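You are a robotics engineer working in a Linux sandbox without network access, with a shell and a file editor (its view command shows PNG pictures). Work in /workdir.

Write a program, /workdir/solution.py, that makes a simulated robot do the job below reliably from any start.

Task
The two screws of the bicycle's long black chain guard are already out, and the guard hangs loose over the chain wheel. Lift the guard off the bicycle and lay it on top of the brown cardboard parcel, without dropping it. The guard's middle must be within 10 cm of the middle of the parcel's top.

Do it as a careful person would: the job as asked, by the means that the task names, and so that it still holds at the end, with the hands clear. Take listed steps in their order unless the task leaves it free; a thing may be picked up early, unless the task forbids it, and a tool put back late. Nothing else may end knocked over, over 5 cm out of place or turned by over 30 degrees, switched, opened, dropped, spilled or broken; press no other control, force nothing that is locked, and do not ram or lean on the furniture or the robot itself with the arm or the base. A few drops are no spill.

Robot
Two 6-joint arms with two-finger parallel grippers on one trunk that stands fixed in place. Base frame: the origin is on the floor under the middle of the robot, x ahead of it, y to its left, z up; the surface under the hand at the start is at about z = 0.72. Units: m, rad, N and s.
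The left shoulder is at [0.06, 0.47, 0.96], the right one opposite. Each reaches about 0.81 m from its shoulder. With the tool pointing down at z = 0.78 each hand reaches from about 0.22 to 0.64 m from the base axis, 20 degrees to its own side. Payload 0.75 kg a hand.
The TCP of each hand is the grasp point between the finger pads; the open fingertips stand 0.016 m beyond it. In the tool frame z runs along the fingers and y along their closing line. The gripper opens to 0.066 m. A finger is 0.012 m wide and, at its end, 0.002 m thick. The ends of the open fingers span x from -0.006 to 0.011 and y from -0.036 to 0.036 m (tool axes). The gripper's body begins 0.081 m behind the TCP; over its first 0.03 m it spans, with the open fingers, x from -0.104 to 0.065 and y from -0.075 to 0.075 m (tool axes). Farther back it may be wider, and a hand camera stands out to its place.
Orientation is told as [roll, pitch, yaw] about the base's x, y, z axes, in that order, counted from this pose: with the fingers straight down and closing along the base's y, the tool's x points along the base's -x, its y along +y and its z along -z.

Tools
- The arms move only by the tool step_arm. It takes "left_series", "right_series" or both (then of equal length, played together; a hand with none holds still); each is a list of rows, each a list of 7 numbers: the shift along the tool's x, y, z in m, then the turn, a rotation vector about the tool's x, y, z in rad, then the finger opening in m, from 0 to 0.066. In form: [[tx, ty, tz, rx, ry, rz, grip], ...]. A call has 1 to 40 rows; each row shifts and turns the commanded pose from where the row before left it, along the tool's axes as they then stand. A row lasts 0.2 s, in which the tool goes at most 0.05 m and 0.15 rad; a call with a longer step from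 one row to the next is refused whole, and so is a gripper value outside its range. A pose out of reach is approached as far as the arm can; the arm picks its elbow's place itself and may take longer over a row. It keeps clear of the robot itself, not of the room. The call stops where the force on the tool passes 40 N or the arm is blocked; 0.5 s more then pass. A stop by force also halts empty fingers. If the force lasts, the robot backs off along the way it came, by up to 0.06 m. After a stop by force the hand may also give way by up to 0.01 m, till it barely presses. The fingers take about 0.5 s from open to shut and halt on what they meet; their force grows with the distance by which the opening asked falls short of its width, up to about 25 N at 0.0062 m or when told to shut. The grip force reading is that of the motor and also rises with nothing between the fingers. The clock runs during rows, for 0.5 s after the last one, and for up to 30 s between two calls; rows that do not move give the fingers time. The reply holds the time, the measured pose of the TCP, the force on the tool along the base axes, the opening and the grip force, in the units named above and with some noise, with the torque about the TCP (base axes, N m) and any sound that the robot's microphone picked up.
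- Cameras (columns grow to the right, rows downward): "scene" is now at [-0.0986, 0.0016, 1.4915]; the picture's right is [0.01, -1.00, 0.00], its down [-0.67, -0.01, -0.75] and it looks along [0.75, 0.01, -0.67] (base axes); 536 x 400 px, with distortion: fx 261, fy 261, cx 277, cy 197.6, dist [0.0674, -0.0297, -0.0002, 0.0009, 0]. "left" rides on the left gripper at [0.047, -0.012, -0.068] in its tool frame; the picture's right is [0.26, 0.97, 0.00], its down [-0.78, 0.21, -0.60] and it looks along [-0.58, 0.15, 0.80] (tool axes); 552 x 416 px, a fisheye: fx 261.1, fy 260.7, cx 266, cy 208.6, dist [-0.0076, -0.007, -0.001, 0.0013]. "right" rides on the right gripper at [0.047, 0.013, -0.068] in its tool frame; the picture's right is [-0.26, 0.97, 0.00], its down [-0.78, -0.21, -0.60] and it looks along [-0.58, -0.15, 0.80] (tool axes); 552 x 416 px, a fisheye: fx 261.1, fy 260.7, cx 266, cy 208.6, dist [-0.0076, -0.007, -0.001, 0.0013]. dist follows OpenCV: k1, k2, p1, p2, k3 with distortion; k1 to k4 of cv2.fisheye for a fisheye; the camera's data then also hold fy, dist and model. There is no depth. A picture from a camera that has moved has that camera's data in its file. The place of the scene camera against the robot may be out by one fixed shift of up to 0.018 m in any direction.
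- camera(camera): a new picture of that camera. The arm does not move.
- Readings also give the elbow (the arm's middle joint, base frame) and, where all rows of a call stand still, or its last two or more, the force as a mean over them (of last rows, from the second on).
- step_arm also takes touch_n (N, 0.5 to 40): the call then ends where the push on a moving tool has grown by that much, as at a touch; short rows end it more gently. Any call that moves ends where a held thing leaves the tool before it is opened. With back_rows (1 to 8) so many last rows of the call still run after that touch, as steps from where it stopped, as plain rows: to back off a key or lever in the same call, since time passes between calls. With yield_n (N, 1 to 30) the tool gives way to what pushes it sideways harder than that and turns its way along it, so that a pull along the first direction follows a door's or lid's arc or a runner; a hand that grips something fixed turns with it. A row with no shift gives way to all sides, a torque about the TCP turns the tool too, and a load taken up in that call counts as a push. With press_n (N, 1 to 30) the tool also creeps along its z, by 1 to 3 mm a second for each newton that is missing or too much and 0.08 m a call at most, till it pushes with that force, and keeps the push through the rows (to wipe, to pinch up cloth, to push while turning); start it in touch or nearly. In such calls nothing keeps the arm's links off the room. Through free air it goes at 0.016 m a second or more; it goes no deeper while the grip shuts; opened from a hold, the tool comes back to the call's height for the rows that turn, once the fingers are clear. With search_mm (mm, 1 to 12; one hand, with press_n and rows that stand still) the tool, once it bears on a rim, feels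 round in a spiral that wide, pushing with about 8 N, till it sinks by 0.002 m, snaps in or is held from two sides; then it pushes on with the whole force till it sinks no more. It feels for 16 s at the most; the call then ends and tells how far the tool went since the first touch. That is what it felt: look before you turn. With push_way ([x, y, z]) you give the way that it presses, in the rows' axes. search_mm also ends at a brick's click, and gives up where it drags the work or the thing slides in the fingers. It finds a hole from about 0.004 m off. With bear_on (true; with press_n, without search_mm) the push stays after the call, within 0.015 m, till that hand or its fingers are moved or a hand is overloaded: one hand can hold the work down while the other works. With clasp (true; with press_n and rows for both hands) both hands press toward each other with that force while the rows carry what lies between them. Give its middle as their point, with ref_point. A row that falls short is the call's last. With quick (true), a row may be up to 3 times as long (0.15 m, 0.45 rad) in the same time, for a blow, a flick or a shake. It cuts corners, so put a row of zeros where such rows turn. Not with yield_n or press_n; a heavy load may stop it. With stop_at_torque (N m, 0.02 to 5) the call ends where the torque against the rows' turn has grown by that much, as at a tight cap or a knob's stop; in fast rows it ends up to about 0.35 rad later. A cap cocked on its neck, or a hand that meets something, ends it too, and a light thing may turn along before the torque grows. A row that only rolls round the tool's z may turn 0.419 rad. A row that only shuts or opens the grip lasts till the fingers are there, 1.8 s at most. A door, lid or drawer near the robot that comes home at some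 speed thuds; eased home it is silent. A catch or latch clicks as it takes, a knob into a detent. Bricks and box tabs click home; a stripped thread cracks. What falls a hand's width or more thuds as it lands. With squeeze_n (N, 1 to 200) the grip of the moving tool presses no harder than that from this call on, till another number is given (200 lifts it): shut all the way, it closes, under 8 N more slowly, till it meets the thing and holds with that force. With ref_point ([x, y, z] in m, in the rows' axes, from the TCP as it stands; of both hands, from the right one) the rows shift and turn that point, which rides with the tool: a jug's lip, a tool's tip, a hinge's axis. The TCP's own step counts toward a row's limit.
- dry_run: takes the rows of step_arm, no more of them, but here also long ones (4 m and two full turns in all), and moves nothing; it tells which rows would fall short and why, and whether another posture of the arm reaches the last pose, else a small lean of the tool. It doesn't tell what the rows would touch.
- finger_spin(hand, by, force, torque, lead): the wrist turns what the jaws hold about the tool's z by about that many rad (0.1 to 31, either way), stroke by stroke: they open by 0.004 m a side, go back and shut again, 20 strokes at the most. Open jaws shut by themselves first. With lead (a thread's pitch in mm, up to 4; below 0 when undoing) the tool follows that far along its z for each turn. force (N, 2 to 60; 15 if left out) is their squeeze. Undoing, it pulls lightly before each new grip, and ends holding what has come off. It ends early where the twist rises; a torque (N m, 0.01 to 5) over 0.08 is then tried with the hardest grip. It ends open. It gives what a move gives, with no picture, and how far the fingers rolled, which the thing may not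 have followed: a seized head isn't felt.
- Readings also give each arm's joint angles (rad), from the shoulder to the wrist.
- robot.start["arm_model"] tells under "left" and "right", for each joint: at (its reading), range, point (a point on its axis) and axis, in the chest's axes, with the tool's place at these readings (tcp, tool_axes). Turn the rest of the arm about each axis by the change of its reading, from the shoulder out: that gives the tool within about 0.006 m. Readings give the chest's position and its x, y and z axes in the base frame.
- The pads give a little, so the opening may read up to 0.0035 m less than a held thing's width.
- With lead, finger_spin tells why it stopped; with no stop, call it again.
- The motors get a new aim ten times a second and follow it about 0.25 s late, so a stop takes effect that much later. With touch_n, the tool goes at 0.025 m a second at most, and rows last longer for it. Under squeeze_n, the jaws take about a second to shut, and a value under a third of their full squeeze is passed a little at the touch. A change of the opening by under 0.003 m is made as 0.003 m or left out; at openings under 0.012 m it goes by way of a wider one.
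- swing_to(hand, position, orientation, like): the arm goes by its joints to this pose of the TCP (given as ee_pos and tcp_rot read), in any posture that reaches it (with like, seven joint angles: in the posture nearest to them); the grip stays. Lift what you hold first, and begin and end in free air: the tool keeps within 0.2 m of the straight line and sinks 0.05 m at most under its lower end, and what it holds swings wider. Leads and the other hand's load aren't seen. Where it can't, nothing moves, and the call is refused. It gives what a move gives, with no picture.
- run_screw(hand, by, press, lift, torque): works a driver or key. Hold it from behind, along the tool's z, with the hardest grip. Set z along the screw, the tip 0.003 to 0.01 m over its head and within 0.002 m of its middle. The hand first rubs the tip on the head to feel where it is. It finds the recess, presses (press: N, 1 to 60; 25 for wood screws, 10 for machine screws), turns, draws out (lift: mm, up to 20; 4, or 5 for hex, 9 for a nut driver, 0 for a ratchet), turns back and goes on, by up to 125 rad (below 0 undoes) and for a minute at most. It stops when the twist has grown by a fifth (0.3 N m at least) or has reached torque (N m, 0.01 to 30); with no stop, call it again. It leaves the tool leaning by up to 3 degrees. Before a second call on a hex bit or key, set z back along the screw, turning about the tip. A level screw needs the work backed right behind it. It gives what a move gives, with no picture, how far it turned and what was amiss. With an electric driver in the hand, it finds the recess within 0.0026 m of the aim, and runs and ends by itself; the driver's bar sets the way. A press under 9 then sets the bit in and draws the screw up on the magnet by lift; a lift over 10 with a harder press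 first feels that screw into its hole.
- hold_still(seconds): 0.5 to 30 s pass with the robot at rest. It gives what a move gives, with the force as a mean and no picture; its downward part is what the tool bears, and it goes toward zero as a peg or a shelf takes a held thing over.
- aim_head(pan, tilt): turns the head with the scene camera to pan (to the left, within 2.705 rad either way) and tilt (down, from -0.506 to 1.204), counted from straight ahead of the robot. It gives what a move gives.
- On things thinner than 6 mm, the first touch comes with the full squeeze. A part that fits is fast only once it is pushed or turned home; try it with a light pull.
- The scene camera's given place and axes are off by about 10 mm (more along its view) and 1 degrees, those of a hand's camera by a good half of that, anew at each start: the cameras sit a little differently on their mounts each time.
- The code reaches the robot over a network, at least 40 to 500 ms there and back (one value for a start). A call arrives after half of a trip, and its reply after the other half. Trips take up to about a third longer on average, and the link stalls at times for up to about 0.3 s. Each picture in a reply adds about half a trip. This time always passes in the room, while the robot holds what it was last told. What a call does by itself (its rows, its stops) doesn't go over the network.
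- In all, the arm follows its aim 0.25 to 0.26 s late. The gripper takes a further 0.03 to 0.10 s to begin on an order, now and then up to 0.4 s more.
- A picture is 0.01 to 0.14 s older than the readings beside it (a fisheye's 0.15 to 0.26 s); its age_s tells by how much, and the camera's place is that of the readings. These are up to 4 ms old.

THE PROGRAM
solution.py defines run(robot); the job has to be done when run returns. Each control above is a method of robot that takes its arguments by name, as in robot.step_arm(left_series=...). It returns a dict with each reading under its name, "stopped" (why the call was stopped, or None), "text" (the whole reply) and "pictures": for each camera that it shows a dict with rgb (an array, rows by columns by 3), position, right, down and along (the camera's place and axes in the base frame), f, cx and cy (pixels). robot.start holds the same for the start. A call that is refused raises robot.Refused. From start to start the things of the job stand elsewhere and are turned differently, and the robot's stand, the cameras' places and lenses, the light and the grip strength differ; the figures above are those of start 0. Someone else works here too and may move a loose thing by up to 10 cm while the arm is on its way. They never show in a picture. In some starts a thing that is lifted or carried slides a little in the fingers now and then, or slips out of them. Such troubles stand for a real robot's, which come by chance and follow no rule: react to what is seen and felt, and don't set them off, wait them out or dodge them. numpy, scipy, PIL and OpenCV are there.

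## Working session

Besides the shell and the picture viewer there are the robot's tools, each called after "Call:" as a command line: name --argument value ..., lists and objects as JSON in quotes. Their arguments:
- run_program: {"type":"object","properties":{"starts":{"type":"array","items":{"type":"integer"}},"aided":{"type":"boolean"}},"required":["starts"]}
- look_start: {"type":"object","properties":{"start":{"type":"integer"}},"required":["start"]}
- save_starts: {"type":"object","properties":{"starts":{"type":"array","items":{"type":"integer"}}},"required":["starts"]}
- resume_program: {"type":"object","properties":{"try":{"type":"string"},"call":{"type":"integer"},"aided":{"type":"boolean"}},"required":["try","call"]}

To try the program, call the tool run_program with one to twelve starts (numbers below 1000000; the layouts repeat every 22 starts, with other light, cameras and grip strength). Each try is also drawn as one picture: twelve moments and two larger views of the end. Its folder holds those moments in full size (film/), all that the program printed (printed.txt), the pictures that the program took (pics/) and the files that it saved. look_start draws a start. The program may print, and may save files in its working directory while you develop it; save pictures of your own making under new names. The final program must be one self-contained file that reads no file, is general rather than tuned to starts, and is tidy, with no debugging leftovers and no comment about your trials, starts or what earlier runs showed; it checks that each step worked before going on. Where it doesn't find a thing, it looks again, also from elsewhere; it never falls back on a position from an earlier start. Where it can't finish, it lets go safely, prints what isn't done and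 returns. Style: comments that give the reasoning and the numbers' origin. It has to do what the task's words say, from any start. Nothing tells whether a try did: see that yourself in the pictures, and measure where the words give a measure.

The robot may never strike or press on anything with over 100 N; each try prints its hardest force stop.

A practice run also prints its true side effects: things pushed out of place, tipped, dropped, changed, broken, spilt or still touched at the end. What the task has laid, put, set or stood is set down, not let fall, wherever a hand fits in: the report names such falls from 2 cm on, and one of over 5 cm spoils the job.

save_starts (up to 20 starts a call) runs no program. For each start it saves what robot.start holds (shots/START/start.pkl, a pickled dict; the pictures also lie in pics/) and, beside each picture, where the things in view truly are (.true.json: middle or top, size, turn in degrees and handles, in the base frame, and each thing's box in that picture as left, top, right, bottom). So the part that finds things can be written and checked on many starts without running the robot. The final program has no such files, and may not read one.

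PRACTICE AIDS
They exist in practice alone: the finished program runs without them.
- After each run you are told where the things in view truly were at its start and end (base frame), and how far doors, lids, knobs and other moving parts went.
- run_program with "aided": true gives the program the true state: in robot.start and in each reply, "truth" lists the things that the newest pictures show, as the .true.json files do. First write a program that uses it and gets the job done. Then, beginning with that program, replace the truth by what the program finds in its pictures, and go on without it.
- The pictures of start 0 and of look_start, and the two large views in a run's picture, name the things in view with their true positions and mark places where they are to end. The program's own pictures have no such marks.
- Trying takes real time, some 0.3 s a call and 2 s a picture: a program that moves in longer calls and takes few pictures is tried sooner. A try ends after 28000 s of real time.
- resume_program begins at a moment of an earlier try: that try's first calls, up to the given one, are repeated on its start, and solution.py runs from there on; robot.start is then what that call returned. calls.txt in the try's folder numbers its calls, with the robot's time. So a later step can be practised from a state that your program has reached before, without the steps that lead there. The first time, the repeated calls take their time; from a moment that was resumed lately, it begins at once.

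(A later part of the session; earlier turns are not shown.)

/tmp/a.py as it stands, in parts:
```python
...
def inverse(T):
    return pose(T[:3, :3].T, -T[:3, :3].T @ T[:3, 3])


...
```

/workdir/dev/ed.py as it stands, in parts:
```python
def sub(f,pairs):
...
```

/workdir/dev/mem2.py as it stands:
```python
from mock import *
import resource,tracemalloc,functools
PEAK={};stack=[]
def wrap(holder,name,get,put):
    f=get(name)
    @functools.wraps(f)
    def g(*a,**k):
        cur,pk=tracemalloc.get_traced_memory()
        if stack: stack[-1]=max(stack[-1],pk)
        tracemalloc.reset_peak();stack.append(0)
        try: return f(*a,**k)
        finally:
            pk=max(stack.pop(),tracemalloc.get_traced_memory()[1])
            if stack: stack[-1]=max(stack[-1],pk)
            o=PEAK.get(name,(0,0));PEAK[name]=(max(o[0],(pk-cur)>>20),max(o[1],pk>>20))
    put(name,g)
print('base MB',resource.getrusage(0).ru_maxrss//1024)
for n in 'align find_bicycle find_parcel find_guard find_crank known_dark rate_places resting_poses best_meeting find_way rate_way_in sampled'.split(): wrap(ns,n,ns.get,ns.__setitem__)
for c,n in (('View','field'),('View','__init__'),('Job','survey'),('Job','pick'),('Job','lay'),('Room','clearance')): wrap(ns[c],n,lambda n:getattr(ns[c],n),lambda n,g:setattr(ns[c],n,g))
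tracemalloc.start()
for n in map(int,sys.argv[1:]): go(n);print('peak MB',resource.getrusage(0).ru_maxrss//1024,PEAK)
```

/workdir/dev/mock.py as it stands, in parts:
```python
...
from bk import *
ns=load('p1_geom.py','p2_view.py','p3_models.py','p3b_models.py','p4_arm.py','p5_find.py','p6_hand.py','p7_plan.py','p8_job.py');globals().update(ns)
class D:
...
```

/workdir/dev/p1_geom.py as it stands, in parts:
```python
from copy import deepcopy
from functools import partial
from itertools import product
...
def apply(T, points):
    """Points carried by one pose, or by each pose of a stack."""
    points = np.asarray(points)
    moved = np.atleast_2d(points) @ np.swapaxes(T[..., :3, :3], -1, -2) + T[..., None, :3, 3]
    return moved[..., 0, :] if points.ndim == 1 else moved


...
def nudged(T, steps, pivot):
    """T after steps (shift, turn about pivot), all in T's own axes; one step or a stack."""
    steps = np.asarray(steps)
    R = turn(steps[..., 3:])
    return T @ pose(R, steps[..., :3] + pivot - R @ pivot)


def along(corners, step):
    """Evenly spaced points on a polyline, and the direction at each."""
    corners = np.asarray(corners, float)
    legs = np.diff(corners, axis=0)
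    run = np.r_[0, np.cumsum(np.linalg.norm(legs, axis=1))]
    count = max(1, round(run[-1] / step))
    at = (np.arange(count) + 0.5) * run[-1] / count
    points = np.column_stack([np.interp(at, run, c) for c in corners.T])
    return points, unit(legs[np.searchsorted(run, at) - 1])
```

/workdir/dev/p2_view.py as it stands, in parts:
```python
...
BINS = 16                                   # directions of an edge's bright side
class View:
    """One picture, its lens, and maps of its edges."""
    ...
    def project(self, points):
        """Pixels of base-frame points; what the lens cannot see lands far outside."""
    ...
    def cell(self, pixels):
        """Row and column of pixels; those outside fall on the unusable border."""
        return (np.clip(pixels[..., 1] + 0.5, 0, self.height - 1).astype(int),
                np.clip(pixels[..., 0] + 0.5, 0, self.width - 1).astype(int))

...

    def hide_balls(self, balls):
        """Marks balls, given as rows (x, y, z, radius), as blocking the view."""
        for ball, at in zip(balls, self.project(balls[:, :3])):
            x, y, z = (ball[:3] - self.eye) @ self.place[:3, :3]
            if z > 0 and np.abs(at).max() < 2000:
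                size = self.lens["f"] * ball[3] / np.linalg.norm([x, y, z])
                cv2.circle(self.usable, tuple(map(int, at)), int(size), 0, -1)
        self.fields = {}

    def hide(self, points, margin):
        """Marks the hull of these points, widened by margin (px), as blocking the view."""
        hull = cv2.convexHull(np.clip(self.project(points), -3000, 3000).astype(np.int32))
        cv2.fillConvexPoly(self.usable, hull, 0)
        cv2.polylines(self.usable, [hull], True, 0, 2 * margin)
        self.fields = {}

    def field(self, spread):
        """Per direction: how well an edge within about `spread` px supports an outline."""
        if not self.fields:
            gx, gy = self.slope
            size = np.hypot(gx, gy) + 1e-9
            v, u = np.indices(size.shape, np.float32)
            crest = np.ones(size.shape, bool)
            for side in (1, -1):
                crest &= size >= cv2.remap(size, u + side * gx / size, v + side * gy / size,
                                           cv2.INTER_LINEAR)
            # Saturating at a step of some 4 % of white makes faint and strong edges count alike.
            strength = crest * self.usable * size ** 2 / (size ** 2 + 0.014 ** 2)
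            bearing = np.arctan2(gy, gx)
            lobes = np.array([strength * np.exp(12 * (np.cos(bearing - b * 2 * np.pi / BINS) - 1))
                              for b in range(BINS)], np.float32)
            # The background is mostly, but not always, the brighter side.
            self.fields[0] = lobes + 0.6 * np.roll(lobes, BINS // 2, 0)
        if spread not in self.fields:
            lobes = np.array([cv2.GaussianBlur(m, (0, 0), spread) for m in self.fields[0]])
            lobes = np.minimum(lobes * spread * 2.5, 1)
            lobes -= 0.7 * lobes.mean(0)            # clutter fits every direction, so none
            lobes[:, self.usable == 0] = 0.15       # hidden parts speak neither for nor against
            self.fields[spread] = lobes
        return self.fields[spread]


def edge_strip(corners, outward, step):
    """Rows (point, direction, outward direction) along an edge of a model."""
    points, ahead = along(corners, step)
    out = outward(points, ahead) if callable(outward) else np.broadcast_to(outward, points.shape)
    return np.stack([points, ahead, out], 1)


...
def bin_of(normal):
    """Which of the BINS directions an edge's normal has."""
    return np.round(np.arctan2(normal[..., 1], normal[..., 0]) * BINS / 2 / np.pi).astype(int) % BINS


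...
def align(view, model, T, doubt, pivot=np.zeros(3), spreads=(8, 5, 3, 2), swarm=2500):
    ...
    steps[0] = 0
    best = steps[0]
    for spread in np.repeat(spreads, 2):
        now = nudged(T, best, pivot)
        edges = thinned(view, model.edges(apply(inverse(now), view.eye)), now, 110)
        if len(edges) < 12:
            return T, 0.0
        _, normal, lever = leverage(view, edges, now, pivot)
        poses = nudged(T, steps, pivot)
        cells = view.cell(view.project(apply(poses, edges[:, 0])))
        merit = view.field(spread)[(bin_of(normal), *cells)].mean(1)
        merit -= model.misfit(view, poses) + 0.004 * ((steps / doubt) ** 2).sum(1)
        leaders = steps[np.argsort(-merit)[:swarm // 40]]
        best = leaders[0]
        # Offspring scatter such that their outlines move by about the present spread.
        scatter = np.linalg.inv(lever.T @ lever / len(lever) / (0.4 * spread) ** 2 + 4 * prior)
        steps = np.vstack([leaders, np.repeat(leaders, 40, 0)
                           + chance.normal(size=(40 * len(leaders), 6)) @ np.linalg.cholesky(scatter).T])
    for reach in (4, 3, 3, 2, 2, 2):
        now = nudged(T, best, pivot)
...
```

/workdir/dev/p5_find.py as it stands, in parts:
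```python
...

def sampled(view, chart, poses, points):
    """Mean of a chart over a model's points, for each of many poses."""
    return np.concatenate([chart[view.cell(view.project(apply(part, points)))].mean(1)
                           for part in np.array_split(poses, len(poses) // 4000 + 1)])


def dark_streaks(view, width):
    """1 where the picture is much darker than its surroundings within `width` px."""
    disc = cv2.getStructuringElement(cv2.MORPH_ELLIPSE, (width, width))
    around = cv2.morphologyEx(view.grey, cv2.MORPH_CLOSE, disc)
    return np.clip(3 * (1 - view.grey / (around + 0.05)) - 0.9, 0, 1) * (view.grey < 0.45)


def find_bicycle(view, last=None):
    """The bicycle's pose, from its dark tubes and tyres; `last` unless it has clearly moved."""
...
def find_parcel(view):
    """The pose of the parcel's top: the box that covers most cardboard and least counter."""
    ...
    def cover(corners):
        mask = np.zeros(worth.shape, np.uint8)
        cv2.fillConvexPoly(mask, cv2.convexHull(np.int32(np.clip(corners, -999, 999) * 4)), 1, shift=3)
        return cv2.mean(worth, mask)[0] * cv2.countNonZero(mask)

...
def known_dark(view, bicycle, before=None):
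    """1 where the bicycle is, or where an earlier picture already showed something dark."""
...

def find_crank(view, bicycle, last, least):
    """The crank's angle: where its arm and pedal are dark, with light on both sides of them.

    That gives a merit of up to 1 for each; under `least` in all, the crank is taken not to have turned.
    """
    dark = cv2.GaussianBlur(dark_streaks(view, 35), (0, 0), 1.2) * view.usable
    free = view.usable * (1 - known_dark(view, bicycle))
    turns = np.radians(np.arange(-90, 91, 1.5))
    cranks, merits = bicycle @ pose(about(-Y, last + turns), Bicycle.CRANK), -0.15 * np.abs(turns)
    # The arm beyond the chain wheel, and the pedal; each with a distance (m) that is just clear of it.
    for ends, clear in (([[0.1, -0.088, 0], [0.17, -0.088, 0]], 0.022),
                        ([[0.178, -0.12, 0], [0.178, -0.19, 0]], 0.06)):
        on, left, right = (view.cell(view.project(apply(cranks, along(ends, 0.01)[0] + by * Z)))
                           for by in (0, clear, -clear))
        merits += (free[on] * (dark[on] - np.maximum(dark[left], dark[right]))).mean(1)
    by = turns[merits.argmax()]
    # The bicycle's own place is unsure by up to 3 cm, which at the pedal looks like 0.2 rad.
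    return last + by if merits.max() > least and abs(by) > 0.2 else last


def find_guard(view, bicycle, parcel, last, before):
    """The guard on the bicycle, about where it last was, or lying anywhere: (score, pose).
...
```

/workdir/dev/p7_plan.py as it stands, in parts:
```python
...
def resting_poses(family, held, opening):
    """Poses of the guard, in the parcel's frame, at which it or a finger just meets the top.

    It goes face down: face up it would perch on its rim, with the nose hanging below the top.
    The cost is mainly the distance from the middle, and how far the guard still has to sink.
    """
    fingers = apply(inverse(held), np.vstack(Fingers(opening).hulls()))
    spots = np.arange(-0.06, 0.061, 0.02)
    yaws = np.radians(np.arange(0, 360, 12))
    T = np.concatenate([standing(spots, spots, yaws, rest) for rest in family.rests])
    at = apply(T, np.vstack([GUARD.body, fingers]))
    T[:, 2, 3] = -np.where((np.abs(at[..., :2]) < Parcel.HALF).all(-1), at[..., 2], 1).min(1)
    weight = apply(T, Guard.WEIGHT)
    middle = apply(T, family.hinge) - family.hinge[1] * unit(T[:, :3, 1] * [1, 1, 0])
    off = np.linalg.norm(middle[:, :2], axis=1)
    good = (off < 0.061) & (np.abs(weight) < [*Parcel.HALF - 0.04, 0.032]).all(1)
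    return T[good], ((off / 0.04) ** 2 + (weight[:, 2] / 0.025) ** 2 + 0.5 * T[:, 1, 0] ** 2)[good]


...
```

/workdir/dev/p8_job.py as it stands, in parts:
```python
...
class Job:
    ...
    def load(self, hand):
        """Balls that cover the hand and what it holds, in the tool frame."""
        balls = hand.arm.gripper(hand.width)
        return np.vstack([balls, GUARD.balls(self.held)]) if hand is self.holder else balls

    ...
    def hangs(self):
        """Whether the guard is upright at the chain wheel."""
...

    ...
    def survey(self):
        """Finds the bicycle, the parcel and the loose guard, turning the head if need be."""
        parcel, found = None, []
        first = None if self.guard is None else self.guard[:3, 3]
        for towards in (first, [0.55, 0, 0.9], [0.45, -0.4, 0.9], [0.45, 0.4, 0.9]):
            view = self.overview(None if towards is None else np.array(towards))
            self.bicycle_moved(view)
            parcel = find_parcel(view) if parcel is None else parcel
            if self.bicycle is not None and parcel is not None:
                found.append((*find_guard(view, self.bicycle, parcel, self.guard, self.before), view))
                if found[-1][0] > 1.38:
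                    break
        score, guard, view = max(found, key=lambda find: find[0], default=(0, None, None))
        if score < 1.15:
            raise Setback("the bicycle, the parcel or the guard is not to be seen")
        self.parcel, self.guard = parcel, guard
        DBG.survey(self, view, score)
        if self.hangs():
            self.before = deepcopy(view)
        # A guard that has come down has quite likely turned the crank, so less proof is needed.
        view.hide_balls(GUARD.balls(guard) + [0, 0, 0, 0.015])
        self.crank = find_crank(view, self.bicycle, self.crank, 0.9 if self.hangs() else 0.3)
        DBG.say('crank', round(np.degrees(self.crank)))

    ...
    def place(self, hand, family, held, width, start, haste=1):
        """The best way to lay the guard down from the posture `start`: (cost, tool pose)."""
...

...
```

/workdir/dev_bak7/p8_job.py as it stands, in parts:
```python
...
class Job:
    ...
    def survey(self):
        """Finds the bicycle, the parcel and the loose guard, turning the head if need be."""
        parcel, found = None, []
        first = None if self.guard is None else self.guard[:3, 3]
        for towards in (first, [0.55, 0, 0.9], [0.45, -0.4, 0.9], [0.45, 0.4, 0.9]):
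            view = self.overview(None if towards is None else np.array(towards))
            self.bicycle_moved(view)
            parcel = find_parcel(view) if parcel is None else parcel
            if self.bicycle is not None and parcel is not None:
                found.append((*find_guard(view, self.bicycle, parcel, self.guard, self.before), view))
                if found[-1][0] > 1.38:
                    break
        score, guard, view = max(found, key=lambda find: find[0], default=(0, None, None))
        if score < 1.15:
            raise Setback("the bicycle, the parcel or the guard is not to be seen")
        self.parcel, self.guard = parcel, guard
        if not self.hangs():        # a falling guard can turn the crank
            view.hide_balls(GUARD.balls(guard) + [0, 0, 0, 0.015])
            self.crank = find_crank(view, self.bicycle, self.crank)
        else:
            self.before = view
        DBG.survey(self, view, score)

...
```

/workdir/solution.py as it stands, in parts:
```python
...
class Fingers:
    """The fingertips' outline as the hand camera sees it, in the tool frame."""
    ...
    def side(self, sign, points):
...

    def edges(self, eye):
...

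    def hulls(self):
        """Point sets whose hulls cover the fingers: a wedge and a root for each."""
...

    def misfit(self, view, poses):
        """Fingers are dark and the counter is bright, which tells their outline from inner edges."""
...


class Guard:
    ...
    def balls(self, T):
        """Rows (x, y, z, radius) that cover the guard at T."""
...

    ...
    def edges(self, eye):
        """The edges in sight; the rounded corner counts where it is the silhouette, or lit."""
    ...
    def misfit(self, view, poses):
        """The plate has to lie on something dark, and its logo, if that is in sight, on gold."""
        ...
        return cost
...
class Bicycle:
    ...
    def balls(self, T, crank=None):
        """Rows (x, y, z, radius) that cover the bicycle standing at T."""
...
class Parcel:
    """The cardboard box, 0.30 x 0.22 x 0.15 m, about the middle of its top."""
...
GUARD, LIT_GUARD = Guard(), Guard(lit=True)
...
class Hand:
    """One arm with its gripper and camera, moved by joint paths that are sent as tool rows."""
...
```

```bash
cd /workdir/dev; cat > /tmp/e.py <<'E'
from ed import sub
sub('p1_geom.py',[('from copy import deepcopy\n',''),
('''def along(corners, step):
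''','''def in_parts(measure, poses):
    """A measure of each of many poses, taken 800 at a time to spare memory."""
    return np.concatenate([measure(part) for part in np.array_split(poses, len(poses) // 800 + 1)])


def along(corners, step):
''')])
sub('p2_view.py',[
(('    def hide_balls(self, balls):','    def hide(self, points, margin):'),'''    def beside(self, balls):
        """The usable pixels that these balls, rows of (x, y, z, radius), do not cover."""
        usable = self.usable.copy()
        for ball, at in zip(balls, self.project(balls[:, :3])):
            x, y, z = (ball[:3] - self.eye) @ self.place[:3, :3]
            if z > 0 and np.abs(at).max() < 2000:
                size = self.lens["f"] * ball[3] / np.linalg.norm([x, y, z])
                cv2.circle(usable, tuple(map(int, at)), int(size), 0, -1)
        return usable

    def hide_balls(self, balls):
        """Marks balls as blocking the view."""
        self.usable, self.fields = self.beside(balls), {}

'''),
(('            lobes = np.array([strength','def edge_strip('),'''            lobes = np.empty((BINS, *size.shape), np.float32)
            for lobe, way in zip(lobes, np.arange(BINS, dtype=np.float32) * 2 * np.pi / BINS):
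                facing = np.cos(bearing - way)
                # The background is mostly, but not always, the brighter side.
                lobe[:] = strength * (np.exp(12 * (facing - 1)) + 0.6 * np.exp(-12 * (facing + 1)))
            self.fields[0] = lobes
        if spread not in self.fields:
            lobes = np.empty_like(self.fields[0])
            for lobe, sharp in zip(lobes, self.fields[0]):
                lobe[:] = np.minimum(cv2.GaussianBlur(sharp, (0, 0), spread) * spread * 2.5, 1)
            lobes -= 0.7 * lobes.mean(0)            # clutter fits every direction, so none
            lobes[:, self.usable == 0] = 0.15       # hidden parts speak neither for nor against
            self.fields[spread] = lobes.astype(np.float16)
        return self.fields[spread]


'''),
('''        poses = nudged(T, steps, pivot)
        cells = view.cell(view.project(apply(poses, edges[:, 0])))
        merit = view.field(spread)[(bin_of(normal), *cells)].mean(1)
''','''        poses = nudged(T, steps, pivot)
        merit = sampled(view, view.field(spread), poses, edges[:, 0], bin_of(normal))
'''),
('''def edge_strip(''','''def sampled(view, chart, poses, points, *layers):
    """Mean of a chart over a model's points, for each of many poses; a point may have its own layer."""
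    def mean(part):
        return chart[(*layers, *view.cell(view.project(apply(part, points))))].mean(1, float)

    return in_parts(mean, poses)


def edge_strip('''),
('''model.misfit(view, poses) + 0.004''','''in_parts(partial(model.misfit, view), poses) + 0.004'''),
])
sub('p5_find.py',[(('def sampled(view','def dark_streaks('),''),
('def find_crank(view, bicycle, last, least):','def find_crank(view, bicycle, guard, last, least):'),
('''    dark = cv2.GaussianBlur(dark_streaks(view, 35), (0, 0), 1.2) * view.usable
    free = view.usable * (1 - known_dark(view, bicycle))
''','''    usable = view.beside(GUARD.balls(guard) + [0, 0, 0, 0.015])
    dark = cv2.GaussianBlur(dark_streaks(view, 35), (0, 0), 1.2) * usable
    free = usable * (1 - known_dark(view, bicycle))
''')])
sub('p7_plan.py',[('''    at = apply(T, np.vstack([GUARD.body, fingers]))
    T[:, 2, 3] = -np.where((np.abs(at[..., :2]) < Parcel.HALF).all(-1), at[..., 2], 1).min(1)
''','''    T[:, 2, 3] = -in_parts(lowest, T)
'''),
('''    fingers = apply(inverse(held), np.vstack(Fingers(opening).hulls()))
''','''    points = np.vstack([GUARD.body, apply(inverse(held), np.vstack(Fingers(opening).hulls()))])

    def lowest(poses):
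        at = apply(poses, points)
        return np.where((np.abs(at[..., :2]) < Parcel.HALF).all(-1), at[..., 2], 1).min(1)

''')])
sub('p8_job.py',[('''            self.before = deepcopy(view)
''','''            self.before = view
'''),
('''        view.hide_balls(GUARD.balls(guard) + [0, 0, 0, 0.015])
        self.crank = find_crank(view, self.bicycle, self.crank, 0.9 if self.hangs() else 0.3)
''','''        self.crank = find_crank(view, self.bicycle, guard, self.crank, 0.9 if self.hangs() else 0.3)
'''),
('''self.guard, self.before), view))
''','''self.guard, self.before), view))
                view.fields.clear()         # the picture is kept, but its edge maps are large
''')])
E
cp p2_view.py /tmp/p2_old.py; PYTHONPATH=. python3 /tmp/e.py; OMP_NUM_THREADS=1 python3 mem2.py 4 8 2>&1 | cut -c1-900
cat > /tmp/cmp.py <<'E'
import sys,pickle,time,numpy as np,importlib.util
def mod(p):
    s=importlib.util.spec_from_file_location('m',p);m=importlib.util.module_from_spec(s);s.loader.exec_module(m);return m
A,B=mod('/workdir/final_v1.py'),mod('/workdir/solution.py')
for n in (0,5,7,8,13,30):
    st=pickle.load(open(f'/workdir/shots/{n}/start.pkl','rb'));o=[]
    for m in A,B:
        t=time.time();v=m.View(st['pictures']['scene']);b=m.find_bicycle(v);p=m.find_parcel(v);g=m.find_guard(v,b,p,None,None)
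        class R: start=st
        o.append((b,p,g[1],m.Hand(R,'left').mount,time.time()-t,v.field(3)))
    print(n,[f'{1000*np.abs(x-y)[:3,3].max():.1f}' for x,y in zip(o[0][:4],o[1][:4])],f'{o[0][4]:.1f}s {o[1][4]:.1f}s',np.abs(o[0][5]-o[1][5]).max())
E
python3 mkfinal.py; OMP_NUM_THREADS=1 python3 -B /tmp/cmp.py
```

```text
base MB 98
4: crank 221 | pick left E 44 [3.1 3.2 3.8 4.  3.8 4.2] | shut 0.03 | cost 5.5 | meet 2.2 4 [[-0.13, -0.23, 0.96], [-0.21, 0.96, 0.2], [-0.97, -0.18, -0.18], [0.42, -0.08, 1.2]] | shut 0.0106 | cost 2.2 | place c2.2 off45 roll130 | place c2.1 off45 roll130 | gap 0.026 | rows 324 21s
peak MB 179 {'__init__': (16, 18), 'field': (40, 72), 'sampled': (12, 67), 'align': (63, 72), 'find_bicycle': (58, 67), 'find_parcel': (9, 57), 'find_guard': (9, 57), 'known_dark': (0, 10), 'find_crank': (2, 11), 'survey': (65, 67), 'resting_poses': (9, 18), 'clearance': (22, 33), 'rate_places': (23, 33), 'rate_way_in': (9, 24), 'find_way': (5, 15), 'pick': (24, 33), 'best_meeting': (15, 24), 'lay': (24, 32)}
8: crank 280 | pick right F 96 [2.7 3.4 3.  3.2 3.3 3.4] | shut 0.0046 | cost 2.3 | place c2.3 off40 roll180 | place c2.2 off40 roll180 | gap 0.017 | rows 154 20s
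peak MB 191 {'__init__': (16, 27), 'field': (40, 81), 'sampled': (12, 76), 'align': (63, 81), 'find_bicycle': (58, 76), 'find_parcel': (9, 66), 'find_guard': (13, 70), 'known_dark': (0, 58), 'find_crank': (2, 20), 'survey': (65, 76), 'resting_poses': (9, 20), 'clearance': (22, 33), 'rate_places': (23, 33), 'rate_way_in': (9, 24), 'find_way': (5, 16), 'pick': (24, 33), 'best_meeting': (15, 24), 'lay': (24, 32)}
unused in edges {'eye'}
unused in left_of {'points'}
1769 lines; long: []
0 ['0.0', '0.0', '0.0', '0.0'] 2.7s 2.2s 0.0002448945157084159
5 ['0.2', '0.0', '0.2', '0.0'] 2.5s 2.1s 0.00024506445042793423
7 ['4.0', '0.0', '2.5', '0.0'] 2.5s 2.1s 0.00024527154237152793
8 ['0.0', '0.0', '0.0', '0.0'] 4.0s 3.6s 0.00024522619096389864
13 ['0.2', '0.0', '0.2', '0.0'] 2.6s 2.1s 0.0002450324194797071
30 ['0.2', '0.0', '0.0', '0.0'] 4.2s 3.6s 0.00024534210315318994
```

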